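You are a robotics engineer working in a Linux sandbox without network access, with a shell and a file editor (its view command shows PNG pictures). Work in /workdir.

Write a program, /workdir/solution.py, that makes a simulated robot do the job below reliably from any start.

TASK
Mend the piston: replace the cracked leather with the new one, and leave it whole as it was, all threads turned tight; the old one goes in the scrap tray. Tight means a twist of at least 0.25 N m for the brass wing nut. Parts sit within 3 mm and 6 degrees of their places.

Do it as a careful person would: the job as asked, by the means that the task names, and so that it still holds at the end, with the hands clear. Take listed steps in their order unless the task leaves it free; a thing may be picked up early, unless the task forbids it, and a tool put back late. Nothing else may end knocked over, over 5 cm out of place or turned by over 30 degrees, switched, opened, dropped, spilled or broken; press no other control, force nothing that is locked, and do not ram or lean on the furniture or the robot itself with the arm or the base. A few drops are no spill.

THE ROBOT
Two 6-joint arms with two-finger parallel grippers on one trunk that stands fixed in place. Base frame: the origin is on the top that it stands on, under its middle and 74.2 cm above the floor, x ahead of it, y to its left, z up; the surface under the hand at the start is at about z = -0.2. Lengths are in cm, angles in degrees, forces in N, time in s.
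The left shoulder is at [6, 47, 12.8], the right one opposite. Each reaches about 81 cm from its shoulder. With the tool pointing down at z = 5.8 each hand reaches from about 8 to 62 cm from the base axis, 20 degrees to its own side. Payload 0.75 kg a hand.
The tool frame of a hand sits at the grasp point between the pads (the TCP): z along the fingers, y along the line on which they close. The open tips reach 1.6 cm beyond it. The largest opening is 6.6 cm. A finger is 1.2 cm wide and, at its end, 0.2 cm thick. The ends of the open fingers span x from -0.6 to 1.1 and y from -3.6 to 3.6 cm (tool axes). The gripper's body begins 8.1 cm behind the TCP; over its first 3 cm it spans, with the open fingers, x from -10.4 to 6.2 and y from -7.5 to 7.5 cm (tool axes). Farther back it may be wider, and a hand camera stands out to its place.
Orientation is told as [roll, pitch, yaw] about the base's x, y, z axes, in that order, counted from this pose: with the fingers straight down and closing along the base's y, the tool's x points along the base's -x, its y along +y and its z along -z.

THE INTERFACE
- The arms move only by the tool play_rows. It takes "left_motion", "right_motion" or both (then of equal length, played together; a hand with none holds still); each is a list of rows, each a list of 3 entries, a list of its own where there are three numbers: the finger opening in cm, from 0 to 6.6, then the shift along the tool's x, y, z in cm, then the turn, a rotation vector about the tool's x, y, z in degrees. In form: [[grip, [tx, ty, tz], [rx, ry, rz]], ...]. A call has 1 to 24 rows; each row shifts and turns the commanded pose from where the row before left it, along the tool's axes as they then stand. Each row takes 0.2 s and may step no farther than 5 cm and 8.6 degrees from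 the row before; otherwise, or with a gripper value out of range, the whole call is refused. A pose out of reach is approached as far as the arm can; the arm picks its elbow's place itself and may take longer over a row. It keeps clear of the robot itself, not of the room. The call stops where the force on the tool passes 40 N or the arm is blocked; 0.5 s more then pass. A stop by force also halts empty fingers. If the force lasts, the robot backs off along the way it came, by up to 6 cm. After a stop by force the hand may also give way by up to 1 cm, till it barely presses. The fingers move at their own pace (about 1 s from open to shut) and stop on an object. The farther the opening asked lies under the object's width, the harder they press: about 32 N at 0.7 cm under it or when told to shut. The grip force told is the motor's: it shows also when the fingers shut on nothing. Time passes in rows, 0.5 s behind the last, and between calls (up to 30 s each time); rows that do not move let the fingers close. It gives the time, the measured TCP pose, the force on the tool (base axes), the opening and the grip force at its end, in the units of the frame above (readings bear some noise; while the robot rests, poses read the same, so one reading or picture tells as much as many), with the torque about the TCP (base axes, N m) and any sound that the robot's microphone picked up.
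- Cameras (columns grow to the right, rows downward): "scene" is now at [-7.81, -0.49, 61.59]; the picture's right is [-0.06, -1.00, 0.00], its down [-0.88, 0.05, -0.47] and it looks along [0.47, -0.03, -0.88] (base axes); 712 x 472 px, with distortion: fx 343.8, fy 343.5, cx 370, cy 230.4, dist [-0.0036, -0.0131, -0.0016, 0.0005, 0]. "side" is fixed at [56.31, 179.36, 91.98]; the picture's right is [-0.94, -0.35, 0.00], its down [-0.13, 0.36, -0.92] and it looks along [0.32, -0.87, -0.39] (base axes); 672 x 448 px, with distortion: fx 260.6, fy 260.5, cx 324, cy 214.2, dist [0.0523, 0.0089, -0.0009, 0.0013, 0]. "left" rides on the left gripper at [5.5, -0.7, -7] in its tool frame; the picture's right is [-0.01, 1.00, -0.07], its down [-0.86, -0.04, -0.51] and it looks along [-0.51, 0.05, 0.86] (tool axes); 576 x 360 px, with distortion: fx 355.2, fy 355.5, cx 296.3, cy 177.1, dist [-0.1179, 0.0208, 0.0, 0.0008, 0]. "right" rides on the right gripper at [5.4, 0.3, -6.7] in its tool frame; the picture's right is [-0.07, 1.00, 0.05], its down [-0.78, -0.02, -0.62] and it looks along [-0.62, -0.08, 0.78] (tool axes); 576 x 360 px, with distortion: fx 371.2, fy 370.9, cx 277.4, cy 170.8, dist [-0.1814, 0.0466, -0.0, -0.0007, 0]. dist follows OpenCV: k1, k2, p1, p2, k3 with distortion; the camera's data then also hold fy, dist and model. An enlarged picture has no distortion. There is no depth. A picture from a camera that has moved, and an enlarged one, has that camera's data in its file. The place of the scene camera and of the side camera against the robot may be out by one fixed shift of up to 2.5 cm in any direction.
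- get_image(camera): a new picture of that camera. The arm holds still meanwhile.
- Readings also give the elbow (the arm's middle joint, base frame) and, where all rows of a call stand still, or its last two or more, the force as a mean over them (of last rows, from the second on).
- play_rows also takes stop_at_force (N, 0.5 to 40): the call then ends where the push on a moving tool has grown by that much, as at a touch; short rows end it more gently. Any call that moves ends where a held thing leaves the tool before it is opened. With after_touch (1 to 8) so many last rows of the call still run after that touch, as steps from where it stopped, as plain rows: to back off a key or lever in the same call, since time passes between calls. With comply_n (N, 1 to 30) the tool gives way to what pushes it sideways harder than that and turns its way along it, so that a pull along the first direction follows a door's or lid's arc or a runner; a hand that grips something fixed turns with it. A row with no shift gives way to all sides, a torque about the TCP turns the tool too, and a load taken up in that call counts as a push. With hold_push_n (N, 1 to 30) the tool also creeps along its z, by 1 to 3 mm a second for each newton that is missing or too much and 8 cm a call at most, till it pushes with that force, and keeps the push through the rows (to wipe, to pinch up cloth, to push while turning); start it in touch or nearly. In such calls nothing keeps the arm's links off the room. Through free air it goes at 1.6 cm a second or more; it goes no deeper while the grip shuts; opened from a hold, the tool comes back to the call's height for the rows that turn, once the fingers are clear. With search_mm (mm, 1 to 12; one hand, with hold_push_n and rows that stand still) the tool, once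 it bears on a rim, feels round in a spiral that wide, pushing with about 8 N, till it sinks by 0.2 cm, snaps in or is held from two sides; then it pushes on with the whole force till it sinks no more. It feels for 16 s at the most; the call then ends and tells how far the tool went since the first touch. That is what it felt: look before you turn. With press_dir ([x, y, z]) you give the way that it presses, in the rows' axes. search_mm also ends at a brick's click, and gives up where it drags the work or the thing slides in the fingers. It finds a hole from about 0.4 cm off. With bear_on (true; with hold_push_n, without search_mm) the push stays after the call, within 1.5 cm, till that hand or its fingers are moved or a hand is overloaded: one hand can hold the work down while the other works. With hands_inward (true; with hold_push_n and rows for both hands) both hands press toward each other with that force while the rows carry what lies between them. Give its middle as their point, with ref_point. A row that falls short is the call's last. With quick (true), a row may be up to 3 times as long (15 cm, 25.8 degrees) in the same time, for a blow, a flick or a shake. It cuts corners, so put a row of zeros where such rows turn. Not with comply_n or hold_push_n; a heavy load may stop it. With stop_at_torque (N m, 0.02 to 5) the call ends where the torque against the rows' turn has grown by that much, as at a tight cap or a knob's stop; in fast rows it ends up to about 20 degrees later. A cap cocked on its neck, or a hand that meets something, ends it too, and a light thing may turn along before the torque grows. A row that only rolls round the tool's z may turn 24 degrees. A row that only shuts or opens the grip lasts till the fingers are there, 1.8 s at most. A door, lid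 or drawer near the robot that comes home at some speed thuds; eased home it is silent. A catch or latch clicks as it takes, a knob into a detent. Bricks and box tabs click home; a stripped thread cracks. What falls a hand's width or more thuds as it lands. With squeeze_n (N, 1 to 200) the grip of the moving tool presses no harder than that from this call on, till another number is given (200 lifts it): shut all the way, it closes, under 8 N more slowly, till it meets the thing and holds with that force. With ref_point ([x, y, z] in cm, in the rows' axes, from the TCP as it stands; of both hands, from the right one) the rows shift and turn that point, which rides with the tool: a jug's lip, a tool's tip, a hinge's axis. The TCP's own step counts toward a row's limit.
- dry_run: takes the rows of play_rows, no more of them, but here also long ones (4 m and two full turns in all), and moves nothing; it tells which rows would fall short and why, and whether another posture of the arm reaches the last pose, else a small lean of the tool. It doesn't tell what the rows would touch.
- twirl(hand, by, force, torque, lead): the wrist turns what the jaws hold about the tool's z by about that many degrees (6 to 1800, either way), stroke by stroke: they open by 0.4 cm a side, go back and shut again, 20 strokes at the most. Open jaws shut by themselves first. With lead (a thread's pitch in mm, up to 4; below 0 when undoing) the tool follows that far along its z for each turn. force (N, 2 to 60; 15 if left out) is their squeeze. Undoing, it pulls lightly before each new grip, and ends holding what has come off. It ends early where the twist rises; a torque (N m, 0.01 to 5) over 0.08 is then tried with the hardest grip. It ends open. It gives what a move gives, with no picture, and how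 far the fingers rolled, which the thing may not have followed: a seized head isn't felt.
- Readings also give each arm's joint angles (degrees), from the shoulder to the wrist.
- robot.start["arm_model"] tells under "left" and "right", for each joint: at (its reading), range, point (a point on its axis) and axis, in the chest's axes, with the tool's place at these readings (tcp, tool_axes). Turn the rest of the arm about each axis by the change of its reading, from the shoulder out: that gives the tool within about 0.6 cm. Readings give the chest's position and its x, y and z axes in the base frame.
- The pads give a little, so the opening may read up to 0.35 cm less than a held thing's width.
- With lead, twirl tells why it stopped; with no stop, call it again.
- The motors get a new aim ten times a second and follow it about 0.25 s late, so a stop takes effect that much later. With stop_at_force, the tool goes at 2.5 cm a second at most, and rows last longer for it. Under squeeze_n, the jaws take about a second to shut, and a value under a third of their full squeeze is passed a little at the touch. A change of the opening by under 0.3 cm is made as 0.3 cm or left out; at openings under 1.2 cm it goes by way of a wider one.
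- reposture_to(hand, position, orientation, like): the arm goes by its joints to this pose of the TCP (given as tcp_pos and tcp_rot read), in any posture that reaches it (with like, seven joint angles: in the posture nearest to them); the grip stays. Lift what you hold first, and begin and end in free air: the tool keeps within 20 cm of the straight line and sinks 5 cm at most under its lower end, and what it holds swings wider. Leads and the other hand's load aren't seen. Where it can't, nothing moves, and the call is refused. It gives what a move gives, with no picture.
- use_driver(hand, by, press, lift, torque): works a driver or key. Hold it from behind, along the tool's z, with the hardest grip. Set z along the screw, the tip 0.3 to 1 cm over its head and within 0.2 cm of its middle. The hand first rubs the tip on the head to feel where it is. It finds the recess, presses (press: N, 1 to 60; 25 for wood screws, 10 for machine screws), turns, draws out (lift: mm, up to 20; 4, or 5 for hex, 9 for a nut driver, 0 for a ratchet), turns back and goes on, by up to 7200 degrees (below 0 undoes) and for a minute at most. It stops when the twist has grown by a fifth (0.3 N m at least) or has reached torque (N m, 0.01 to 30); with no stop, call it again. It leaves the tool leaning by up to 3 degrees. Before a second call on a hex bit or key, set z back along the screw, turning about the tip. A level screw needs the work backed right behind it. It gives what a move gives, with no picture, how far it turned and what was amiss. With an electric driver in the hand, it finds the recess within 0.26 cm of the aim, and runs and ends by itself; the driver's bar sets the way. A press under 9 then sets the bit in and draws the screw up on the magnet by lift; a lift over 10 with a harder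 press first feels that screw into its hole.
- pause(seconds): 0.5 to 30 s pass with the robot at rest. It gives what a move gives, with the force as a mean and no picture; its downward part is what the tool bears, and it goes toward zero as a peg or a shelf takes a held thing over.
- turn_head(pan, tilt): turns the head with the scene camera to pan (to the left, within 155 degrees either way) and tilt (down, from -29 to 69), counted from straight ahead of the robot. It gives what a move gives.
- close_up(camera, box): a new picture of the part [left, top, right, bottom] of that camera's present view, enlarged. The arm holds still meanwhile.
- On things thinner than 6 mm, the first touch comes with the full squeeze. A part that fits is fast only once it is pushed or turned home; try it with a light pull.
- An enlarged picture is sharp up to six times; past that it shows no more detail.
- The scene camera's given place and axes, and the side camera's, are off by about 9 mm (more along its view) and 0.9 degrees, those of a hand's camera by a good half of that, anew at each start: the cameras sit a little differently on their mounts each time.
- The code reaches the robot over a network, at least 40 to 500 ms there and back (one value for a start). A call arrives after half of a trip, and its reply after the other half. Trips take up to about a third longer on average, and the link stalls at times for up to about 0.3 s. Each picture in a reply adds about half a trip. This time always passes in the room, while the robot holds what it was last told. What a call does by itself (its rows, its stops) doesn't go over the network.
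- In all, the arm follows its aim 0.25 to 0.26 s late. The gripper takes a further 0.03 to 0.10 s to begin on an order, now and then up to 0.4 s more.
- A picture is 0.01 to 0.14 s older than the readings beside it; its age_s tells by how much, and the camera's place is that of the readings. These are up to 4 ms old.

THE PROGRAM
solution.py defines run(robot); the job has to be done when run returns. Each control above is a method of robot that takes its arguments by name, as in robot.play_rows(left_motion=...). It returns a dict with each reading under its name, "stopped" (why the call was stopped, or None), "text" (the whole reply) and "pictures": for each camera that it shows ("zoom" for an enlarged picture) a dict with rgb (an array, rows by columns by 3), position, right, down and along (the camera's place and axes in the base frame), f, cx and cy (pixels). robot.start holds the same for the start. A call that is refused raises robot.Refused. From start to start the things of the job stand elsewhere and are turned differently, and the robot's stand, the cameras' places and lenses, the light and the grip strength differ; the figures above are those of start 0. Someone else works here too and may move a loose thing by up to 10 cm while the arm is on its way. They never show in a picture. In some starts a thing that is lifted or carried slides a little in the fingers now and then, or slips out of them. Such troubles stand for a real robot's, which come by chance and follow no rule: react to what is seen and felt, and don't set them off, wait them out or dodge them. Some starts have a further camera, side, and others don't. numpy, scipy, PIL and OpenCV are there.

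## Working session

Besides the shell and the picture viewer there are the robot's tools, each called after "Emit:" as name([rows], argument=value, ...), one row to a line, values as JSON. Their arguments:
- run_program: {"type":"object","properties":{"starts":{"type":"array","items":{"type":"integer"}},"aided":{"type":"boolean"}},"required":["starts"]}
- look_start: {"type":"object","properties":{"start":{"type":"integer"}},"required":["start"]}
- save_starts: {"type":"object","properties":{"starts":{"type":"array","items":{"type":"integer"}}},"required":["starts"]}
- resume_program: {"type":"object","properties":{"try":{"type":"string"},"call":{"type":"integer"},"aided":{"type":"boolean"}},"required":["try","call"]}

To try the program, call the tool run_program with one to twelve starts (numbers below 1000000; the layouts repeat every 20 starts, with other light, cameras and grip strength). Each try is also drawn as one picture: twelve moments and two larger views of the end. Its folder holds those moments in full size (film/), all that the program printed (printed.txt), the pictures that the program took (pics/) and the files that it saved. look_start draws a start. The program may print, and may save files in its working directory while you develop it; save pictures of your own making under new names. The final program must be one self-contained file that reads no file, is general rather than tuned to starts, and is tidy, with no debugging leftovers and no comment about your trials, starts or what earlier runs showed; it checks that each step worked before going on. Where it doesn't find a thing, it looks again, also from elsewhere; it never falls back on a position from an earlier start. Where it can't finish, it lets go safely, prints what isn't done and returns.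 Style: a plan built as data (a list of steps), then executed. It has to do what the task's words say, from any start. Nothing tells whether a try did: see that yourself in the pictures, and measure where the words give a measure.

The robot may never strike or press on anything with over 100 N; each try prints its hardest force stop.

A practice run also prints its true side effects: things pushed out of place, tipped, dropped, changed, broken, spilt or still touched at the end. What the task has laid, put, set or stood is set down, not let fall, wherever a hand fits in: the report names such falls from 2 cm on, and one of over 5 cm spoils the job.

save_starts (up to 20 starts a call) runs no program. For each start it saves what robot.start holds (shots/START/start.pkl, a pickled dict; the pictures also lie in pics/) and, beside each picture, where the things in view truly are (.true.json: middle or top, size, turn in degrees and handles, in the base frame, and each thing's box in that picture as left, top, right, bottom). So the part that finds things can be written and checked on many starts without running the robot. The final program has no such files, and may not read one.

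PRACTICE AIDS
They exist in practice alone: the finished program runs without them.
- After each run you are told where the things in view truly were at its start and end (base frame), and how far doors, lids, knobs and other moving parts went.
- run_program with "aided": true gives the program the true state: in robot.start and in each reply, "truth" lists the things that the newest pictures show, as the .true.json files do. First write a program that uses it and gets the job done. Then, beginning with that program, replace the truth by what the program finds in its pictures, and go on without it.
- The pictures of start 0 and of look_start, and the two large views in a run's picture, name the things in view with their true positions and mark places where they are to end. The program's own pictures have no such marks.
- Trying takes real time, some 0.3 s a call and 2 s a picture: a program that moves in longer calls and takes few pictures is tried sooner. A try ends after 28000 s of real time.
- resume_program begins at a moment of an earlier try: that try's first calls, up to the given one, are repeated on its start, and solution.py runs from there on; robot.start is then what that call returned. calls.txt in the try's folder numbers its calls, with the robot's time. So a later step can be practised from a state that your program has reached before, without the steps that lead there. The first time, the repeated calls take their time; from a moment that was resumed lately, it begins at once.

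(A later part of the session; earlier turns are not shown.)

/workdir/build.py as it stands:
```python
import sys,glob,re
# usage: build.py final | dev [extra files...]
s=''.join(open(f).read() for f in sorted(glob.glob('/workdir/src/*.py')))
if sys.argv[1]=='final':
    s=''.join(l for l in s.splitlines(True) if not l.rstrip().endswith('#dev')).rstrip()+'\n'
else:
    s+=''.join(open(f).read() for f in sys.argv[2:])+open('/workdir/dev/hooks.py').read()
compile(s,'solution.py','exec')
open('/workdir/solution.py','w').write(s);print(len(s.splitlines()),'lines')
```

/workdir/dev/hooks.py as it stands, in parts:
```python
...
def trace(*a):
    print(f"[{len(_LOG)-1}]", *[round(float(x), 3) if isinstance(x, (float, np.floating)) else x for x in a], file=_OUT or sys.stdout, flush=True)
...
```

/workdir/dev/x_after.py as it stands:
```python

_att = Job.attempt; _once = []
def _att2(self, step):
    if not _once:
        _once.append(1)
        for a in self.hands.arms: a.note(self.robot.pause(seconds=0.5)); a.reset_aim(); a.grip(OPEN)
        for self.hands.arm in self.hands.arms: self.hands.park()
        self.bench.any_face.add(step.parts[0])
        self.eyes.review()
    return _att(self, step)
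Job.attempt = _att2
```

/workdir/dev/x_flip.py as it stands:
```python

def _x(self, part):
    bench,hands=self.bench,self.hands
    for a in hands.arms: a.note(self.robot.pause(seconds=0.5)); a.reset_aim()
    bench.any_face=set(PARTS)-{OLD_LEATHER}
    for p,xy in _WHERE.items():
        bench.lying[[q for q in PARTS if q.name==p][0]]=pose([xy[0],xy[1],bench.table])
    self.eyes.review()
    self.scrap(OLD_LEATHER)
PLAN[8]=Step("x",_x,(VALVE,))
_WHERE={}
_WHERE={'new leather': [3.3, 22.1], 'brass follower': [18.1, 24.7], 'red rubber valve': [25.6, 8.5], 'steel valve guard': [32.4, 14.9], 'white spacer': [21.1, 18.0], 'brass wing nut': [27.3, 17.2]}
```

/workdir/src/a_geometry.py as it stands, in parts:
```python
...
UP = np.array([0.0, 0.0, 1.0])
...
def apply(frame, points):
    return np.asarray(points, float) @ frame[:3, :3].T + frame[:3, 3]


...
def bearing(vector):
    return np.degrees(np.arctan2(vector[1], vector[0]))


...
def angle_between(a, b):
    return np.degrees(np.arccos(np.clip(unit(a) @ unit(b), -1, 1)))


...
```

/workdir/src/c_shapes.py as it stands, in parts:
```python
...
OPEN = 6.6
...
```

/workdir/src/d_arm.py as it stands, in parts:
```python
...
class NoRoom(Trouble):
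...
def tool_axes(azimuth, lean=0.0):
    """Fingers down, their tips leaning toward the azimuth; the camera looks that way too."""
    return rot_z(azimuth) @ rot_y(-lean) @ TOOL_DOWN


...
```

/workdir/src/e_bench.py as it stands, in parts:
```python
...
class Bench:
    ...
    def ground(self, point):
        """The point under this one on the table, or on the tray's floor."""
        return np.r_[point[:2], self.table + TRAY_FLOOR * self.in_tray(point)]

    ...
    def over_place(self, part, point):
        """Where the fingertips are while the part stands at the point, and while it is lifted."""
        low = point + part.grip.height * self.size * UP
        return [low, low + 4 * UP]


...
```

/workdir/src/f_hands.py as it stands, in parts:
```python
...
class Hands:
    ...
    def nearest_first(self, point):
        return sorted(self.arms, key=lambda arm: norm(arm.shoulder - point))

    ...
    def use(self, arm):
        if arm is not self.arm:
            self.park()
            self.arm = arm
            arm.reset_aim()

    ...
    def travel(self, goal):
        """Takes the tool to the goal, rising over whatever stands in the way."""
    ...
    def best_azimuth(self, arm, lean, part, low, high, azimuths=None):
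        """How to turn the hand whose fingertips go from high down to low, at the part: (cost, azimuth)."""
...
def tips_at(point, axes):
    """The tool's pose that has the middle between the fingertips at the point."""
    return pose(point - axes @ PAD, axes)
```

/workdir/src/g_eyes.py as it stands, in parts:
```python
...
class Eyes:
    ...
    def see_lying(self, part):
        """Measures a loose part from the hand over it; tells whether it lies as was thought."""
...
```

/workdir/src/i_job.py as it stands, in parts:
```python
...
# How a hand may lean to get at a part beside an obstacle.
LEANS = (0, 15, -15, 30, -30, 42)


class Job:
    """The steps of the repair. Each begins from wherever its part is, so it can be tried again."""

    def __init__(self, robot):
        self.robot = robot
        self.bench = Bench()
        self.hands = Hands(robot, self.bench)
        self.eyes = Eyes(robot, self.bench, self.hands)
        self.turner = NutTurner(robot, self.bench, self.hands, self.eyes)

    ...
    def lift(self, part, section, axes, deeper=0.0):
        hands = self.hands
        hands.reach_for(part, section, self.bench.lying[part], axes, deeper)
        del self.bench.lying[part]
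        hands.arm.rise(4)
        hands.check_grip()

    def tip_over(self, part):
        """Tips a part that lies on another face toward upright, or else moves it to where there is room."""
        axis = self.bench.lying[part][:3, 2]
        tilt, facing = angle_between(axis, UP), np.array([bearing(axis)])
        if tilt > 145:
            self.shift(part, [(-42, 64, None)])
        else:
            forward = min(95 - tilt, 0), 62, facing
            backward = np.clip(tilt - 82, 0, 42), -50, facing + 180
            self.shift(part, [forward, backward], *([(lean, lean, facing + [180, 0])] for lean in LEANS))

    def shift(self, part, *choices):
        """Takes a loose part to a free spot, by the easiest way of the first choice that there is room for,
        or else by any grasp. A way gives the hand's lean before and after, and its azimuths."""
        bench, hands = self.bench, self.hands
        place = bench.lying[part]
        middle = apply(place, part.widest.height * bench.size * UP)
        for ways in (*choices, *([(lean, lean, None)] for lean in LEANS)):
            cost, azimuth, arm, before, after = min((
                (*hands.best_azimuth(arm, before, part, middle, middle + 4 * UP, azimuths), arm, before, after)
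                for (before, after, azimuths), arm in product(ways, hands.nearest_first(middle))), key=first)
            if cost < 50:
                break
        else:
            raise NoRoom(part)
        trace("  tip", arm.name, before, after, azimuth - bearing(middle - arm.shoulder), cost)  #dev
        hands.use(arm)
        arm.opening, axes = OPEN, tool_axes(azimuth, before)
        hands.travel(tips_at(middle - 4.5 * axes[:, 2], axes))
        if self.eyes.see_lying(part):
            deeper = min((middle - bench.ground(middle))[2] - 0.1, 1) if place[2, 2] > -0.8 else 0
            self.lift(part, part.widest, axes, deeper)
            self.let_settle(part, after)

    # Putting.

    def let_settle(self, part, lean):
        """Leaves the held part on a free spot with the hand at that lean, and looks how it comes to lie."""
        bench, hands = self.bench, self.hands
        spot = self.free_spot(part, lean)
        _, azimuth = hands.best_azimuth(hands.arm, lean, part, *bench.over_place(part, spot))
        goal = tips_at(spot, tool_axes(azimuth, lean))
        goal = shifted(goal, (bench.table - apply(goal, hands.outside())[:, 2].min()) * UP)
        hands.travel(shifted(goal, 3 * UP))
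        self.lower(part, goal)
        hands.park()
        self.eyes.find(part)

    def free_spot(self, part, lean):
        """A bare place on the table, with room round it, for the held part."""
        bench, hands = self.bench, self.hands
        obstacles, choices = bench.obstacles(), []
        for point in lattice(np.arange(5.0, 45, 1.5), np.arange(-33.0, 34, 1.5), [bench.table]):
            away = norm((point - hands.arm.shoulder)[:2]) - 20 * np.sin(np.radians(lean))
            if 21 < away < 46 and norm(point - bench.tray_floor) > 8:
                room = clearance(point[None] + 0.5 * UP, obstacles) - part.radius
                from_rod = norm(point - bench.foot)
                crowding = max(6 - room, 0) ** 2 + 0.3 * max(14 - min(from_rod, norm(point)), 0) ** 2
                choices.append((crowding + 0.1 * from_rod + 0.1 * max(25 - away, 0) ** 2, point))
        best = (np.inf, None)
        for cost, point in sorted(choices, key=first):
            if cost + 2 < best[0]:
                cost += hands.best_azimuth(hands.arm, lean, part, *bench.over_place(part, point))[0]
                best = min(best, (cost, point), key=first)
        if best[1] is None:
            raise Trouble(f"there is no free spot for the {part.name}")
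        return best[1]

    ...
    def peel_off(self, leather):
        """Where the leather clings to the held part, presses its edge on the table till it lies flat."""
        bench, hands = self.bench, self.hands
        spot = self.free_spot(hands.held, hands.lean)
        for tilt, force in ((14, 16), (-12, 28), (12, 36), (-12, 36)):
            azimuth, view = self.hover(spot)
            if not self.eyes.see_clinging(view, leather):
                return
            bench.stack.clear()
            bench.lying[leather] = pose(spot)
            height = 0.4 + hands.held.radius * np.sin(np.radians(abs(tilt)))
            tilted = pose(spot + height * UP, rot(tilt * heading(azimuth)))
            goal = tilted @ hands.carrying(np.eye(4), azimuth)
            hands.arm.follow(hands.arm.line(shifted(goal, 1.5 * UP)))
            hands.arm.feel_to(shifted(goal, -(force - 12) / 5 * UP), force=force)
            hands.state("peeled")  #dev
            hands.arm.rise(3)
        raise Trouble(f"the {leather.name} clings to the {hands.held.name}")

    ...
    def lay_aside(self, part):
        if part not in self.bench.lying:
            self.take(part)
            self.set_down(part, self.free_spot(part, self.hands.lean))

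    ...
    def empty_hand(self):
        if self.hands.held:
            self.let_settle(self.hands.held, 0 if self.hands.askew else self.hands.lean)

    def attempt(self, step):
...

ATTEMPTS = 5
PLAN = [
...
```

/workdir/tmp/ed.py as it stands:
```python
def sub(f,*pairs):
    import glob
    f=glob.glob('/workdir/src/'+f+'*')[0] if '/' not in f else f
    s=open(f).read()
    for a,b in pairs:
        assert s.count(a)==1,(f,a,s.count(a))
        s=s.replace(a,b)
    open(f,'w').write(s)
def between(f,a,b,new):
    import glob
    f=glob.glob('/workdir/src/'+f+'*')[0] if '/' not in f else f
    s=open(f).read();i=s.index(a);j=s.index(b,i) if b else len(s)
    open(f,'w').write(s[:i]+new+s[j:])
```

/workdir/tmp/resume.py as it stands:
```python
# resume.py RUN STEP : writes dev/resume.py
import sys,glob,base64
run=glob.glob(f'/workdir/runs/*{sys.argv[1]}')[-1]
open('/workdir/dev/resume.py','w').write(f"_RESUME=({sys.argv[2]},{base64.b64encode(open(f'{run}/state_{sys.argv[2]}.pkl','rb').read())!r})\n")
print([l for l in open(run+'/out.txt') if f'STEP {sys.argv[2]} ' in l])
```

```bash
cd /workdir/tmp && cat > e_way.py <<'E'
from ed import *
sub('i_',('''LEANS = (0, 15, -15, 30, -30, 42)

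''','''LEANS = (0, 15, -15, 30, -30, 42)


@dataclass(frozen=True)
class Way:
    """A way to move a loose part, given by the hand's leans and the azimuths at which it may grasp."""
    before: float  # at the grasp
    after: float   # at the release
    later: float   # the one for which the new place must have room
    azimuths: object = None

'''))
between('i_','    def tip_over(','    # Putting.','''    def tip_over(self, part):
        """Tips a part that lies on another face toward upright, or moves it to where that can be done."""
        axis = self.bench.lying[part][:3, 2]
        tilt, facing = angle_between(axis, UP), np.array([bearing(axis)])
        ways = [Way(-42, 64, 64)] if tilt > 145 else [
            Way(min(95 - tilt, 0), 62, 62, facing), Way(np.clip(tilt - 82, 0, 42), -50, -50, facing + 180)]
        moves = [[Way(lean, lean, 1.25 * way.before, way.azimuths) for way in ways] for lean in LEANS]
        self.shift(part, ways, *moves)

    def shift(self, part, *choices):
        """Takes a loose part to a free spot, by the easiest way of the first choice
        that there is room for, or else by any grasp."""
        bench, hands = self.bench, self.hands
        place = bench.lying[part]
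        middle = apply(place, part.widest.height * bench.size * UP)
        for ways in (*choices, *([Way(lean, lean, lean)] for lean in LEANS)):
            cost, azimuth, arm, way = min((
                (*hands.best_azimuth(arm, way.before, part, middle, middle + 4 * UP, way.azimuths), arm, way)
                for way, arm in product(ways, hands.nearest_first(middle))), key=first)
            if cost < 50:
                break
        else:
            raise NoRoom(part)
        trace("  tip", arm.name, way, azimuth - bearing(middle - arm.shoulder), cost)  #dev
        hands.use(arm)
        arm.opening, axes = OPEN, tool_axes(azimuth, way.before)
        hands.travel(tips_at(middle - 4.5 * axes[:, 2], axes))
        if self.eyes.see_lying(part):
            deeper = min((middle - bench.ground(middle))[2] - 0.1, 1) if place[2, 2] > -0.8 else 0
            self.lift(part, part.widest, axes, deeper)
            self.let_settle(part, way.after, way.later)

''')
sub('i_',('''    def let_settle(self, part, lean):
        """Leaves the held part on a free spot with the hand at that lean, and looks how it comes to lie."""
        bench, hands = self.bench, self.hands
        spot = self.free_spot(part, lean)
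        _, azimuth = hands.best_azimuth(hands.arm, lean, part, *bench.over_place(part, spot))
''','''    def let_settle(self, part, lean, later):
        """Leaves the held part on a free spot with the hand at that lean, and looks how it comes to lie."""
        bench, hands = self.bench, self.hands
        spot = self.free_spot(part, later)
        _, azimuth = hands.best_azimuth(hands.arm, later, part, *bench.over_place(part, spot))
'''),
('''            self.let_settle(self.hands.held, 0 if self.hands.askew else self.hands.lean)
''','''            lean = 0 if self.hands.askew else self.hands.lean
            self.let_settle(self.hands.held, lean, lean)
'''),
('ATTEMPTS = 5','ATTEMPTS = 8'))
E
python e_way.py && cd .. && python tmp/resume.py 049_start95 15; python build.py dev dev/resume.py dev/x_after.py
```

```text
['[254] STEP 15 fasten brass wing nut 506.5\n']
2076 lines
```

Emit:
resume_program(try="049_start95", call=264, aided=true)

```text
start 95: the program ran to its end; ended at 887 s after 162 calls; force stops 0; side effects: none; picture: runs/052_start95/film.png
truly, at the start (base frame, cm): new leather middle [11.6, 23.3, 0.3], turned -178.0 degrees; brass follower middle [29.4, 5.1, 8.1], turned -83.0 degrees; red rubber valve middle [29.4, 5.1, 9.9], turned -83.0 degrees; steel valve guard middle [29.4, 5.1, 11.1], turned -83.0 degrees; white spacer middle [29.4, 5.1, 12.3], turned -83.0 degrees; brass wing nut middle [29.4, 5.1, 14.0], turned -83.0 degrees; cracked leather middle [29.4, 5.1, 7.4], turned -83.0 degrees; scrap tray top [32.8, -16.9, 0.0], turned -85.0 degrees; scrap tray middle [32.8, -16.9, 1.1], turned -85.0 degrees; piston leaflet middle [56.0, 3.5, 13.0], turned -73.0 degrees
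truly, at the end (base frame, cm): new leather middle [29.4, 5.1, 7.4], turned -163.0 degrees; brass follower middle [29.4, 5.1, 8.1], turned -82.0 degrees; red rubber valve middle [29.4, 5.1, 9.9], turned -92.0 degrees; steel valve guard middle [29.4, 5.2, 11.1], turned -84.0 degrees; white spacer middle [29.4, 5.2, 12.3], turned -99.0 degrees; brass wing nut middle [29.4, 5.1, 14.0], turned -128.0 degrees; cracked leather middle [33.0, -16.6, 0.8], turned -101.0 degrees; scrap tray top [32.8, -16.9, 0.0], turned -85.0 degrees; scrap tray middle [32.8, -16.9, 1.1], turned -85.0 degrees
screw the wing nut on tight: the place is out of reach
screw the wing nut on tight: stopped in row 5 (left hand): the held thing left the tool; the commanded pose is now the measured one
screw the wing nut on tight: the brass wing nut is not in the fingers
The piston is mended.
```

```bash
cd /workdir && grep -E 'tip|TROUBLE|lying|down|gripped|grasp|STOPPED' runs/052*/out.txt | cut -c1-190 | head -50
```

```text
[15]   tip left Way(before=0, after=0, later=np.float64(52.5), azimuths=array([171.5])) -119.64 15.118
[19]   lying brass wing nut 0.466 [-0.03  0.16 -0.08] 1.474 tilt 123.078 124
[21]   gripped brass wing nut 2.481 [ 0.04 -0.37  2.02] 31.9
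[22] TROUBLE the place is out of reach
[28]     down 0.04 [18.11 11.27  0.08] w 4.64 F [-0.9, 4.0, 4.5] T -0.02 spin 0 t 612.5
[32]   tip left Way(before=0, after=0, later=np.float64(52.5), azimuths=array([285.49])) -1.24 0.155
[34]   lying brass wing nut 0.532 [-0.06  0.15  0.01] 1.533 tilt 123.971 124
[36]   gripped brass wing nut 2.481 [ 0.01 -0.42  2.12] 31.9
[37] STOPPED play_rows stopped in row 5 (left hand): the held thing left the tool; the commanded pose is now the measured one
[37] TROUBLE stopped in row 5 (left hand): the held thing left the tool; the commanded pose is now the measured one
[50]   tip left Way(before=np.float64(10.531405968546593), after=-50, later=-50, azimuths=array([302.6])) 17.297 2.162
[52]   lying brass wing nut 0.551 [-0.01  0.26 -0.17] 1.041 tilt 89.693 90
[54]   gripped brass wing nut 0.0 [ 0.33 -0.84  1.7 ] 24.9
[54] TROUBLE the brass wing nut is not in the fingers
[63]   grasp left 0 -87.893 10.987
[65]   lying brass wing nut 0.652 [0.04 0.2  0.11] 0.195 tilt 0.34 0
[67]   gripped brass wing nut 0.936 [-0.02  0.03  0.19] 31.8
[71]   hold 0.626 [ 0.    0.   -0.1  -0.36 -0.03  0.26] 0.999 tips in part [-0.01 -0.01  0.29] tilt 0.394 1 1
[80]   gripped brass wing nut 0.936 [-0.14  0.05  0.31] 31.7
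[85]   gripped brass wing nut 0.936 [ 0.17 -0.02  0.35] 32.2
[90]   gripped brass wing nut 0.936 [-0.09  0.    0.19] 32.2
[95]   gripped brass wing nut 0.936 [ 0.14 -0.02  0.2 ] 32.1
[100]   gripped brass wing nut 0.936 [-0.09  0.01  0.27] 32.6
[105]   gripped brass wing nut 0.936 [ 0.11 -0.03  0.28] 32.1
[110]   gripped brass wing nut 0.936 [-0.14  0.04  0.31] 32.2
[115]   gripped brass wing nut 0.925 [ 0.21 -0.06  0.27] 31.7
[121]   gripped brass wing nut 0.936 [-0.13  0.05  0.21] 31.9
[127]   gripped brass wing nut 0.936 [ 0.11 -0.03  0.26] 32.1
[128] STOPPED play_rows stopped in row 23 (left hand): the torque grew by the amount asked; the commanded pose is now the measured one
```

```bash
cd /workdir/tmp && cat > e_way2.py <<'E'
from ed import *
sub('i_',('''        spot = self.free_spot(part, later)
''','''        spot = self.free_spot(lean, later)
'''),
('''    def free_spot(self, part, lean):
        """A bare place on the table, with room round it, for the held part."""
        bench, hands = self.bench, self.hands
''','''    def free_spot(self, *leans):
        """A bare place on the table for the held part, with room for the hand at these leans."""
        bench, hands, part = self.bench, self.hands, self.hands.held
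'''),
('20 * np.sin(np.radians(lean))','20 * np.sin(np.radians(leans[0]))'),
('''                cost += hands.best_azimuth(hands.arm, lean, part, *bench.over_place(part, point))[0]
''','''                cost += hands.best_azimuth(hands.arm, leans[-1], part, *bench.over_place(part, point))[0]
'''),
('self.free_spot(hands.held, hands.lean)','self.free_spot(hands.lean)'),
('self.free_spot(part, self.hands.lean)','self.free_spot(self.hands.lean)'))
E
python e_way2.py && cd .. && python build.py dev dev/resume.py dev/x_after.py
```

```text
2076 lines
```

Emit:
resume_program(try="049_start95", call=264, aided=true)

```text
start 95: the program ran to its end; ended at 827 s after 156 calls; force stops 0; side effects: none; picture: runs/053_start95/film.png
truly, at the start (base frame, cm): new leather middle [11.6, 23.3, 0.3], turned -178.0 degrees; brass follower middle [29.4, 5.1, 8.1], turned -83.0 degrees; red rubber valve middle [29.4, 5.1, 9.9], turned -83.0 degrees; steel valve guard middle [29.4, 5.1, 11.1], turned -83.0 degrees; white spacer middle [29.4, 5.1, 12.3], turned -83.0 degrees; brass wing nut middle [29.4, 5.1, 14.0], turned -83.0 degrees; cracked leather middle [29.4, 5.1, 7.4], turned -83.0 degrees; scrap tray top [32.8, -16.9, 0.0], turned -85.0 degrees; scrap tray middle [32.8, -16.9, 1.1], turned -85.0 degrees; piston leaflet middle [56.0, 3.5, 13.0], turned -73.0 degrees
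truly, at the end (base frame, cm): new leather middle [29.4, 5.1, 7.4], turned -163.0 degrees; brass follower middle [29.4, 5.1, 8.1], turned -82.0 degrees; red rubber valve middle [29.4, 5.1, 9.9], turned -92.0 degrees; steel valve guard middle [29.4, 5.2, 11.1], turned -84.0 degrees; white spacer middle [29.4, 5.2, 12.3], turned -99.0 degrees; brass wing nut middle [29.4, 5.1, 14.0], turned 97.0 degrees; cracked leather middle [33.0, -16.6, 0.8], turned -101.0 degrees; scrap tray top [32.8, -16.9, 0.0], turned -85.0 degrees; scrap tray middle [32.8, -16.9, 1.1], turned -85.0 degrees
The piston is mended.
```

```bash
cd /workdir && grep -E 'tip|TROUBLE|lying|down|grasp|STOPPED|END' runs/053*/out.txt | cut -c1-190 | head -50
```

```text
[15]   tip left Way(before=0, after=0, later=np.float64(52.5), azimuths=array([171.56])) -119.586 15.111
[19]   lying brass wing nut 0.497 [-0.04  0.17 -0.09] 1.459 tilt 123.269 124
[24]     down 0.15 [14.91 24.02  0.18] w 4.64 F [-1.4, 2.3, 10.9] T 0.01 spin -45 t 590.9
[29]   tip left Way(before=np.float64(42.0), after=-50, later=-50, azimuths=array([330.76])) 42.655 5.332
[31]   lying brass wing nut 0.56 [-0.13  0.27  0.11] 1.567 tilt 123.14 124
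[48]     down 0.02 [18.18 20.92  2.05] w 4.63 F [0.1, 2.2, 7.0] T 0.03 spin 7 t 631.4
[52]   grasp left 0 54.215 6.777
[54]   lying brass wing nut 0.553 [-0.1   0.21  0.  ] 0.025 tilt 0.759 0
[61]   hold 0.596 [-0.09  0.05  0.05  0.16 -0.04 -0.07] 0.999 tips in part [ 0.17 -0.08  0.2 ] tilt 0.28 0 1
[130] STOPPED play_rows stopped in row 17 (left hand): the torque grew by the amount asked; the commanded pose is now the measured one
[156] END calls 157 pics 29 clock 826.1 cpu 52.054
```

```bash
cd /workdir && python build.py dev dev/resume_flip.py dev/x_flip.py; head -c 100 dev/resume_flip.py
```

```text
2077 lines
_RESUME=(9,b'gASVbgwBAAAAAAB9lCiMBXJvYm90lGgBUYwFYmVuY2iUjAVCZW5jaJRRKYGUfZQojARzaXpllIwWbnVtcHkuX2N
```

Emit:
resume_program(try="022_start23", call=241, aided=true)

```text
start 23: the program ran to its end; ended at 1105 s after 298 calls; force stops 0; side effects: pp guard was dropped, not set down; pp follower was dropped, not set down; picture: runs/054_start23/film.png
truly, at the start (base frame, cm): new leather middle [9.0, -9.3, 0.7], turned -129.0 degrees; brass follower middle [20.5, 0.6, 8.8], turned -92.0 degrees; red rubber valve middle [20.5, 0.6, 10.6], turned -92.0 degrees; steel valve guard middle [20.5, 0.6, 11.9], turned -92.0 degrees; white spacer middle [20.5, 0.6, 13.1], turned -92.0 degrees; brass wing nut middle [20.5, 0.6, 14.9], turned -92.0 degrees; cracked leather middle [20.5, 0.6, 8.0], turned -92.0 degrees; scrap tray top [20.8, -19.2, 0.3], turned -91.0 degrees; scrap tray middle [20.8, -19.2, 1.4], turned -91.0 degrees; piston leaflet middle [46.2, -0.8, 12.3], turned -110.0 degrees
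truly, at the end (base frame, cm): new leather middle [20.5, 0.5, 8.0], turned -117.0 degrees; brass follower middle [20.5, 0.5, 8.8], turned -92.0 degrees; red rubber valve middle [20.5, 0.7, 10.6], turned 159.0 degrees; steel valve guard middle [20.5, 0.5, 11.9], turned 137.0 degrees; white spacer middle [20.5, 0.6, 13.1], turned -105.0 degrees; brass wing nut middle [20.5, 0.6, 14.9], turned 154.0 degrees; cracked leather middle [20.5, -18.6, 1.1], turned -101.0 degrees; scrap tray top [20.8, -19.2, 0.3], turned -91.0 degrees; scrap tray middle [20.8, -19.2, 1.4], turned -91.0 degrees; piston leaflet middle [46.2, -0.8, 12.3], turned -110.0 degrees
put on the rubber valve: the red rubber valve is not in the fingers
The piston is mended.
```

```bash
cd /workdir && grep -E ' tip |TROUBLE|lying|STEP|STOPPED|END|Error' runs/054*/out.txt | sed 's/np.float64//g' | cut -c1-170 | head -70
```

```text
[0] STEP 9 _x red rubber valve 484.3
[32] STOPPED play_rows stopped in row 12 (right hand): the force on the tool changed by as much as was asked; the commanded pose now lies on the row's line, as far along 
[36]   lying cracked leather 0.567 [-0.02  0.02  0.08] 0.456 tilt 0.205 None
[39] STEP 10 mount new leather 561.3
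[42]   lying new leather 0.759 [ 0.02  0.37 -0.2 ] -0.079 tilt 0.337 None
[57] STEP 11 mount brass follower 592.5
[59]   lying brass follower 0.686 [-0.05  0.35 -0.  ] -0.018 tilt 0.468 None
[73] STEP 12 mount red rubber valve 624.0
[73]   tip left Way(before=-42, after=64, later=64, azimuths=None) 135.0 16.875
[76]   lying red rubber valve 0.544 [ 0.27  0.39 -0.04] 1.264 tilt 179.744 None
[78] TROUBLE the red rubber valve is not in the fingers
[100]   tip left Way(before=-42, after=64, later=64, azimuths=None) 90.0 11.25
[102]   lying red rubber valve 0.519 [ 0.31  0.15 -0.08] 1.216 tilt 179.936 180
[115]   lying red rubber valve 0.638 [0.14 0.48 0.1 ] 0.133 tilt 0.466 0
[139] STEP 13 mount steel valve guard 794.6
[139]   tip left Way(before=-42, after=64, later=64, azimuths=None) -30.0 15.32
[142]   lying steel valve guard 0.637 [ 0.17  0.16 -0.15] 1.12 tilt 179.839 180
[154]   lying steel valve guard 0.744 [-0.04  0.33  0.3 ] 0.11 tilt 0.312 0
[174] STEP 14 mount white spacer 864.5
[176]   lying white spacer 0.757 [-0.01  0.33  0.12] 0.097 tilt 0.096 0
[188] STEP 15 fasten brass wing nut 892.0
[188]   tip left Way(before=(-29.460271005846565), after=62, later=62, azimuths=array([-38.13])) 16.493 2.062
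[190]   lying brass wing nut 0.517 [ 0.19  0.18 -0.01] 1.596 tilt 124.267 124
[209]   lying brass wing nut 0.545 [ 0.23  0.32 -0.05] 0.012 tilt 0.966 0
[276] STOPPED play_rows stopped in row 8 (left hand): the torque grew by the amount asked; the commanded pose is now the measured one
[294] STEP 16 scrap cracked leather 1098.2
[298] STEP 17 withdraw 1104.2
[298] END calls 299 pics 77 clock 1104.2 cpu 135.682
```

```bash
cd /workdir && cp -r src tmp/src_v7 && python build.py dev
```

```text
2064 lines
```

Emit:
run_program(starts=[97,98,99,100,101,102,103,104,105,106,107,108], aided=true)

```text
start 97: the program ran to its end; ended at 687 s after 368 calls; force stops 0; side effects: none; picture: runs/055_start97/film.png
truly, at the start (base frame, cm): new leather middle [11.1, 20.7, -0.2], turned -5.0 degrees; brass follower middle [17.7, 3.2, 8.1], turned -89.0 degrees; red rubber valve middle [17.7, 3.2, 10.0], turned -89.0 degrees; steel valve guard middle [17.7, 3.2, 11.3], turned -89.0 degrees; white spacer middle [17.7, 3.2, 12.6], turned -89.0 degrees; brass wing nut middle [17.7, 3.2, 14.4], turned -89.0 degrees; cracked leather middle [17.7, 3.2, 7.3], turned -89.0 degrees; scrap tray top [17.6, -21.0, -0.6], turned -99.0 degrees; piston leaflet middle [38.5, 5.0, 13.0], turned -95.0 degrees; scrap tray middle [17.6, -21.0, 0.4], turned -99.0 degrees
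truly, at the end (base frame, cm): new leather middle [17.7, 3.2, 7.3], turned 0.0 degrees; brass follower middle [17.6, 3.3, 8.1], turned -88.0 degrees; red rubber valve middle [17.6, 3.2, 10.0], turned -75.0 degrees; steel valve guard middle [17.7, 3.2, 11.3], turned -87.0 degrees; white spacer middle [17.7, 3.2, 12.6], turned -88.0 degrees; brass wing nut middle [17.7, 3.2, 14.4], turned -63.0 degrees; cracked leather middle [17.7, -20.6, 0.2], turned -129.0 degrees; scrap tray top [17.6, -21.0, -0.6], turned -99.0 degrees; scrap tray middle [17.6, -21.0, 0.4], turned -99.0 degrees; piston leaflet middle [38.5, 5.0, 13.0], turned -95.0 degrees
put on the rubber valve: the red rubber valve is not where it was
The piston is mended.

start 98: the program ran to its end; ended at 651 s after 340 calls; force stops 0; side effects: none; picture: runs/055_start98/film.png
truly, at the start (base frame, cm): new leather middle [19.4, 18.1, 0.4], turned 140.0 degrees; brass follower middle [18.8, 3.4, 8.1], turned -85.0 degrees; red rubber valve middle [18.8, 3.4, 9.8], turned -85.0 degrees; steel valve guard middle [18.8, 3.4, 11.1], turned -85.0 degrees; white spacer middle [18.8, 3.4, 12.2], turned -85.0 degrees; brass wing nut middle [18.8, 3.4, 13.9], turned -85.0 degrees; cracked leather middle [18.8, 3.4, 7.4], turned -85.0 degrees; scrap tray top [21.7, -17.1, 0.1], turned -97.0 degrees; piston leaflet middle [40.1, 6.2, 12.3], turned -80.0 degrees; scrap tray middle [21.7, -17.1, 1.2], turned -97.0 degrees
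truly, at the end (base frame, cm): new leather middle [18.7, 3.4, 7.4], turned 132.0 degrees; brass follower middle [18.7, 3.4, 8.1], turned -83.0 degrees; red rubber valve middle [18.7, 3.4, 9.8], turned -79.0 degrees; steel valve guard middle [18.8, 3.4, 11.1], turned -74.0 degrees; white spacer middle [18.7, 3.4, 12.2], turned -82.0 degrees; brass wing nut middle [18.8, 3.4, 13.9], turned 88.0 degrees; cracked leather middle [22.1, -17.0, 0.8], turned -100.0 degrees; scrap tray top [21.7, -17.1, 0.1], turned -97.0 degrees; scrap tray middle [21.7, -17.1, 1.2], turned -97.0 degrees; piston leaflet middle [40.1, 6.2, 12.3], turned -80.0 degrees
The piston is mended.

start 99: the program ran to its end; ended at 737 s after 368 calls; force stops 0; side effects: none; picture: runs/055_start99/film.png
truly, at the start (base frame, cm): new leather middle [15.6, 26.5, 0.1], turned 50.0 degrees; brass follower middle [15.8, -2.3, 7.9], turned -83.0 degrees; red rubber valve middle [15.8, -2.3, 9.6], turned -83.0 degrees; steel valve guard middle [15.8, -2.3, 10.9], turned -83.0 degrees; white spacer middle [15.8, -2.3, 12.0], turned -83.0 degrees; brass wing nut middle [15.8, -2.3, 13.7], turned -83.0 degrees; cracked leather middle [15.8, -2.3, 7.1], turned -83.0 degrees; scrap tray top [19.2, -22.7, -0.3], turned -85.0 degrees; piston leaflet middle [41.0, 0.2, 13.4], turned -69.0 degrees; scrap tray middle [19.2, -22.7, 0.7], turned -85.0 degrees
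truly, at the end (base frame, cm): new leather middle [15.8, -2.3, 7.1], turned 36.0 degrees; brass follower middle [15.8, -2.3, 7.9], turned -85.0 degrees; red rubber valve middle [15.8, -2.3, 9.6], turned -82.0 degrees; steel valve guard middle [15.8, -2.3, 10.9], turned -83.0 degrees; white spacer middle [15.8, -2.3, 12.1], turned -83.0 degrees; brass wing nut middle [15.8, -2.3, 13.7], turned 31.0 degrees; cracked leather middle [18.9, -22.1, 0.5], turned -90.0 degrees; scrap tray top [19.2, -22.7, -0.3], turned -85.0 degrees; scrap tray middle [19.2, -22.7, 0.7], turned -85.0 degrees; piston leaflet middle [41.0, 0.2, 13.4], turned -69.0 degrees
The piston is mended.

start 100: the program ran to its end; ended at 838 s after 535 calls; force stops 0; side effects: none; picture: runs/055_start100/film.png
truly, at the start (base frame, cm): new leather middle [24.7, 15.8, 0.6], turned -55.0 degrees; brass follower middle [16.9, 4.7, 8.9], turned -94.0 degrees; red rubber valve middle [16.9, 4.7, 10.7], turned -94.0 degrees; steel valve guard middle [16.9, 4.7, 12.1], turned -94.0 degrees; white spacer middle [16.9, 4.7, 13.3], turned -94.0 degrees; brass wing nut middle [16.9, 4.7, 15.1], turned -94.0 degrees; cracked leather middle [16.9, 4.7, 8.1], turned -94.0 degrees; scrap tray top [17.1, -16.3, 0.3], turned -96.0 degrees; piston leaflet middle [40.8, -3.9, 13.5], turned -89.0 degrees; scrap tray middle [17.1, -16.3, 1.3], turned -96.0 degrees
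truly, at the end (base frame, cm): new leather middle [24.7, 15.8, 0.6], turned -55.0 degrees; brass follower middle [33.6, 22.1, 1.0], turned -61.0 degrees; red rubber valve middle [21.7, 26.5, 0.5], turned -77.0 degrees; steel valve guard middle [34.8, 11.5, 0.5], turned -69.0 degrees; white spacer middle [6.2, 13.1, 0.4], turned -126.0 degrees; brass wing nut middle [13.9, 18.9, 1.1], turned 83.0 degrees; cracked leather middle [17.6, -16.0, 1.0], turned -103.0 degrees; scrap tray top [17.1, -16.3, 0.3], turned -96.0 degrees; scrap tray middle [17.1, -16.3, 1.3], turned -96.0 degrees; piston leaflet middle [45.2, -4.5, 13.5], turned -98.0 degrees
put the cracked leather in the tray: the cracked leather is not in the tray
put the cracked leather in the tray: the cracked leather is nowhere in sight
put the cracked leather in the tray: the cracked leather is nowhere in sight
put the cracked leather in the tray: the cracked leather is nowhere in sight
put the cracked leather in the tray: the cracked leather is nowhere in sight
put the cracked leather in the tray: the cracked leather is nowhere in sight
put the cracked leather in the tray: the cracked leather is nowhere in sight
put the cracked leather in the tray: the cracked leather is nowhere in sight
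Not done: put the cracked leather in the tray; put on the new leather; put on the follower; put on the rubber valve; put on the valve guard; put on the spacer; screw the wing nut on tight; check that the cracked leather is still in the tray; take the hands away

start 101: the program ran to its end; ended at 807 s after 377 calls; force stops 0; side effects: none; picture: runs/055_start101/film.png
truly, at the start (base frame, cm): new leather middle [44.2, 0.8, 0.8], turned 174.0 degrees; brass follower middle [31.6, 0.1, 9.7], turned -92.0 degrees; red rubber valve middle [31.6, 0.1, 11.6], turned -92.0 degrees; steel valve guard middle [31.6, 0.1, 13.1], turned -92.0 degrees; white spacer middle [31.6, 0.1, 14.4], turned -92.0 degrees; brass wing nut middle [31.6, 0.1, 16.4], turned -92.0 degrees; cracked leather middle [31.6, 0.1, 8.8], turned -92.0 degrees; scrap tray top [30.3, -24.1, 0.3], turned -93.0 degrees; scrap tray middle [30.3, -24.1, 1.4], turned -93.0 degrees; piston leaflet middle [62.6, 10.7, 13.6], turned -103.0 degrees
truly, at the end (base frame, cm): new leather middle [31.6, 0.2, 8.8], turned -176.0 degrees; brass follower middle [31.6, 0.0, 9.7], turned -92.0 degrees; red rubber valve middle [31.5, 0.1, 11.7], turned -95.0 degrees; steel valve guard middle [31.6, 0.1, 13.1], turned -97.0 degrees; white spacer middle [31.6, 0.1, 14.4], turned -95.0 degrees; brass wing nut middle [31.6, 0.1, 16.4], turned -28.0 degrees; cracked leather middle [29.9, -23.6, 1.2], turned -110.0 degrees; scrap tray top [30.3, -24.1, 0.3], turned -93.0 degrees; scrap tray middle [30.3, -24.1, 1.4], turned -93.0 degrees
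put on the new leather: the new leather is not where it was
The piston is mended.

start 102: the program ran to its end; ended at 673 s after 351 calls; force stops 0; side effects: none; picture: runs/055_start102/film.png
truly, at the start (base frame, cm): new leather middle [23.1, 16.7, 0.1], turned 23.0 degrees; brass follower middle [28.2, 5.5, 7.9], turned -95.0 degrees; red rubber valve middle [28.2, 5.5, 9.6], turned -95.0 degrees; steel valve guard middle [28.2, 5.5, 10.9], turned -95.0 degrees; white spacer middle [28.2, 5.5, 12.0], turned -95.0 degrees; brass wing nut middle [28.2, 5.5, 13.7], turned -95.0 degrees; cracked leather middle [28.2, 5.5, 7.1], turned -95.0 degrees; scrap tray top [27.2, -14.9, -0.2], turned -99.0 degrees; piston leaflet middle [48.1, 12.9, 11.8], turned -97.0 degrees; scrap tray middle [27.2, -14.9, 0.8], turned -99.0 degrees
truly, at the end (base frame, cm): new leather middle [28.3, 5.4, 7.1], turned 6.0 degrees; brass follower middle [28.3, 5.4, 7.9], turned -95.0 degrees; red rubber valve middle [28.2, 5.5, 9.6], turned -98.0 degrees; steel valve guard middle [28.2, 5.4, 10.9], turned -97.0 degrees; white spacer middle [28.2, 5.5, 12.0], turned -97.0 degrees; brass wing nut middle [28.2, 5.5, 13.7], turned 44.0 degrees; cracked leather middle [27.1, -14.4, 0.5], turned -120.0 degrees; scrap tray top [27.2, -14.9, -0.2], turned -99.0 degrees; scrap tray middle [27.2, -14.9, 0.8], turned -99.0 degrees; piston leaflet middle [48.1, 12.9, 11.8], turned -97.0 degrees
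The piston is mended.

start 103: the program ran to its end; ended at 748 s after 352 calls; force stops 0; side effects: none; picture: runs/055_start103/film.png
truly, at the start (base frame, cm): new leather middle [9.0, -9.3, 0.7], turned -129.0 degrees; brass follower middle [20.5, 0.6, 8.8], turned -92.0 degrees; red rubber valve middle [20.5, 0.6, 10.6], turned -92.0 degrees; steel valve guard middle [20.5, 0.6, 11.9], turned -92.0 degrees; white spacer middle [20.5, 0.6, 13.1], turned -92.0 degrees; brass wing nut middle [20.5, 0.6, 14.9], turned -92.0 degrees; cracked leather middle [20.5, 0.6, 8.0], turned -92.0 degrees; scrap tray top [20.8, -19.2, 0.3], turned -91.0 degrees; scrap tray middle [20.8, -19.2, 1.4], turned -91.0 degrees; piston leaflet middle [46.2, -0.8, 12.3], turned -110.0 degrees
truly, at the end (base frame, cm): new leather middle [20.5, 0.6, 8.0], turned -142.0 degrees; brass follower middle [20.5, 0.6, 8.8], turned -91.0 degrees; red rubber valve middle [20.5, 0.6, 10.6], turned -95.0 degrees; steel valve guard middle [20.5, 0.7, 11.9], turned -92.0 degrees; white spacer middle [20.5, 0.6, 13.1], turned -92.0 degrees; brass wing nut middle [20.5, 0.6, 14.9], turned -73.0 degrees; cracked leather middle [20.7, -18.6, 1.1], turned -117.0 degrees; scrap tray top [20.8, -19.2, 0.3], turned -91.0 degrees; scrap tray middle [20.8, -19.2, 1.4], turned -91.0 degrees; piston leaflet middle [46.2, -0.8, 12.3], turned -110.0 degrees
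The piston is mended.

start 104: the program ran to its end; ended at 726 s after 355 calls; force stops 0; side effects: none; picture: runs/055_start104/film.png
truly, at the start (base frame, cm): new leather middle [33.3, 20.5, 0.3], turned 4.0 degrees; brass follower middle [28.3, 2.9, 8.8], turned -96.0 degrees; red rubber valve middle [28.3, 2.9, 10.7], turned -96.0 degrees; steel valve guard middle [28.3, 2.9, 12.1], turned -96.0 degrees; white spacer middle [28.3, 2.9, 13.3], turned -96.0 degrees; brass wing nut middle [28.3, 2.9, 15.2], turned -96.0 degrees; cracked leather middle [28.3, 2.9, 8.0], turned -96.0 degrees; scrap tray top [26.6, -16.7, -0.1], turned -96.0 degrees; scrap tray middle [26.6, -16.7, 0.9], turned -96.0 degrees; piston leaflet middle [46.4, -0.9, 11.9], turned -100.0 degrees
truly, at the end (base frame, cm): new leather middle [28.4, 2.9, 8.0], turned -15.0 degrees; brass follower middle [28.4, 2.9, 8.8], turned -96.0 degrees; red rubber valve middle [28.4, 2.9, 10.7], turned -100.0 degrees; steel valve guard middle [28.4, 2.9, 12.1], turned -100.0 degrees; white spacer middle [28.3, 2.9, 13.4], turned -98.0 degrees; brass wing nut middle [28.3, 2.9, 15.2], turned -127.0 degrees; cracked leather middle [26.8, -15.8, 0.8], turned -107.0 degrees; scrap tray top [26.6, -16.7, -0.1], turned -96.0 degrees; scrap tray middle [26.6, -16.7, 0.9], turned -96.0 degrees; piston leaflet middle [46.4, -0.9, 11.9], turned -100.0 degrees
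The piston is mended.

start 105: the program ran to its end; ended at 811 s after 385 calls; force stops 0; side effects: none; picture: runs/055_start105/film.png
truly, at the start (base frame, cm): new leather middle [17.7, -1.2, 0.8], turned 180.0 degrees; brass follower middle [25.1, -2.0, 9.4], turned -93.0 degrees; red rubber valve middle [25.1, -2.0, 11.3], turned -93.0 degrees; steel valve guard middle [25.1, -2.0, 12.7], turned -93.0 degrees; white spacer middle [25.1, -2.0, 14.0], turned -93.0 degrees; brass wing nut middle [25.1, -2.0, 15.8], turned -93.0 degrees; cracked leather middle [25.1, -2.0, 8.6], turned -93.0 degrees; scrap tray top [26.1, -22.2, 0.4], turned -101.0 degrees; scrap tray middle [26.1, -22.2, 1.3], turned -101.0 degrees
truly, at the end (base frame, cm): new leather middle [25.1, -1.9, 8.6], turned -144.0 degrees; brass follower middle [25.1, -2.0, 9.4], turned -92.0 degrees; red rubber valve middle [25.1, -1.9, 11.3], turned -93.0 degrees; steel valve guard middle [25.2, -2.0, 12.7], turned -93.0 degrees; white spacer middle [25.2, -2.1, 14.0], turned -93.0 degrees; brass wing nut middle [25.1, -2.0, 15.8], turned 89.0 degrees; cracked leather middle [26.4, -21.7, 1.2], turned -124.0 degrees; scrap tray top [26.1, -22.2, 0.4], turned -101.0 degrees; scrap tray middle [26.1, -22.2, 1.3], turned -101.0 degrees
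The piston is mended.

start 106: the program ran to its end; ended at 766 s after 362 calls; force stops 0; side effects: none; picture: runs/055_start106/film.png
truly, at the start (base frame, cm): new leather middle [37.6, -0.3, 0.3], turned -121.0 degrees; brass follower middle [24.9, -4.7, 9.1], turned -95.0 degrees; red rubber valve middle [24.9, -4.7, 11.0], turned -95.0 degrees; steel valve guard middle [24.9, -4.7, 12.4], turned -95.0 degrees; white spacer middle [24.9, -4.7, 13.7], turned -95.0 degrees; brass wing nut middle [24.9, -4.7, 15.6], turned -95.0 degrees; cracked leather middle [24.9, -4.7, 8.2], turned -95.0 degrees; scrap tray top [14.0, 3.7, -0.1], turned 175.0 degrees; scrap tray middle [14.0, 3.7, 0.9], turned 175.0 degrees; piston leaflet middle [52.9, -17.2, 13.8], turned -94.0 degrees
truly, at the end (base frame, cm): new leather middle [24.9, -4.7, 8.2], turned -111.0 degrees; brass follower middle [24.9, -4.7, 9.1], turned -95.0 degrees; red rubber valve middle [25.0, -4.6, 11.0], turned -94.0 degrees; steel valve guard middle [25.0, -4.7, 12.4], turned -96.0 degrees; white spacer middle [24.9, -4.7, 13.7], turned -76.0 degrees; brass wing nut middle [24.9, -4.7, 15.6], turned 64.0 degrees; cracked leather middle [14.2, 3.7, 0.7], turned -82.0 degrees; scrap tray top [14.0, 3.7, -0.1], turned 175.0 degrees; scrap tray middle [14.0, 3.7, 0.9], turned 175.0 degrees; piston leaflet middle [52.9, -17.2, 13.8], turned -94.0 degrees
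put on the spacer: the white spacer is not where it was
The piston is mended.

start 107: the program ran to its end; ended at 1049 s after 473 calls; force stops 0; side effects: none; picture: runs/055_start107/film.png
truly, at the start (base frame, cm): new leather middle [8.9, 11.0, 0.0], turned -85.0 degrees; brass follower middle [24.1, 3.1, 7.8], turned -92.0 degrees; red rubber valve middle [24.1, 3.1, 9.6], turned -92.0 degrees; steel valve guard middle [24.1, 3.1, 10.8], turned -92.0 degrees; white spacer middle [24.1, 3.1, 12.0], turned -92.0 degrees; brass wing nut middle [24.1, 3.1, 13.7], turned -92.0 degrees; cracked leather middle [24.1, 3.1, 7.1], turned -92.0 degrees; scrap tray top [23.9, -17.0, -0.4], turned -89.0 degrees; piston leaflet middle [45.5, 9.8, 11.9], turned -77.0 degrees; scrap tray middle [23.9, -17.0, 0.6], turned -89.0 degrees
truly, at the end (base frame, cm): new leather middle [24.1, 3.1, 7.1], turned -97.0 degrees; brass follower middle [24.1, 3.1, 7.8], turned -91.0 degrees; red rubber valve middle [24.1, 3.1, 9.6], turned -94.0 degrees; steel valve guard middle [24.1, 3.0, 10.9], turned -104.0 degrees; white spacer middle [24.0, 3.1, 12.0], turned -95.0 degrees; brass wing nut middle [24.1, 3.1, 13.7], turned -58.0 degrees; cracked leather middle [23.7, -16.4, 0.4], turned -117.0 degrees; scrap tray top [23.9, -17.0, -0.4], turned -89.0 degrees; scrap tray middle [23.9, -17.0, 0.6], turned -89.0 degrees; piston leaflet middle [45.5, 9.8, 11.9], turned -77.0 degrees
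take off the follower: the brass follower is not in the fingers
take off the follower: the brass follower is not in the fingers
put on the new leather: the new leather is not where it was
The piston is mended.

start 108: the program ran to its end; ended at 794 s after 422 calls; force stops 0; side effects: none; picture: runs/055_start108/film.png
truly, at the start (base frame, cm): new leather middle [14.6, -3.1, 0.4], turned 137.0 degrees; brass follower middle [26.7, 3.0, 9.3], turned -92.0 degrees; red rubber valve middle [26.7, 3.0, 11.3], turned -92.0 degrees; steel valve guard middle [26.7, 3.0, 12.7], turned -92.0 degrees; white spacer middle [26.7, 3.0, 14.1], turned -92.0 degrees; brass wing nut middle [26.7, 3.0, 16.0], turned -92.0 degrees; cracked leather middle [26.7, 3.0, 8.5], turned -92.0 degrees; scrap tray top [26.1, -20.8, 0.0], turned -94.0 degrees; scrap tray middle [26.1, -20.8, 1.0], turned -94.0 degrees; piston leaflet middle [44.6, 10.2, 12.2], turned -87.0 degrees
truly, at the end (base frame, cm): new leather middle [26.7, 3.0, 8.5], turned 126.0 degrees; brass follower middle [26.7, 3.0, 9.3], turned -91.0 degrees; red rubber valve middle [26.8, 3.0, 11.3], turned -100.0 degrees; steel valve guard middle [26.6, 3.0, 12.7], turned -93.0 degrees; white spacer middle [26.7, 3.0, 14.1], turned -92.0 degrees; brass wing nut middle [26.7, 3.0, 16.0], turned -11.0 degrees; cracked leather middle [26.4, -20.3, 0.8], turned -107.0 degrees; scrap tray top [26.1, -20.8, 0.0], turned -94.0 degrees; scrap tray middle [26.1, -20.8, 1.0], turned -94.0 degrees; piston leaflet middle [44.6, 10.2, 12.2], turned -87.0 degrees
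put on the follower: stopped in row 5 (left hand): the held thing left the tool; the commanded pose is now the measured one
The piston is mended.
```

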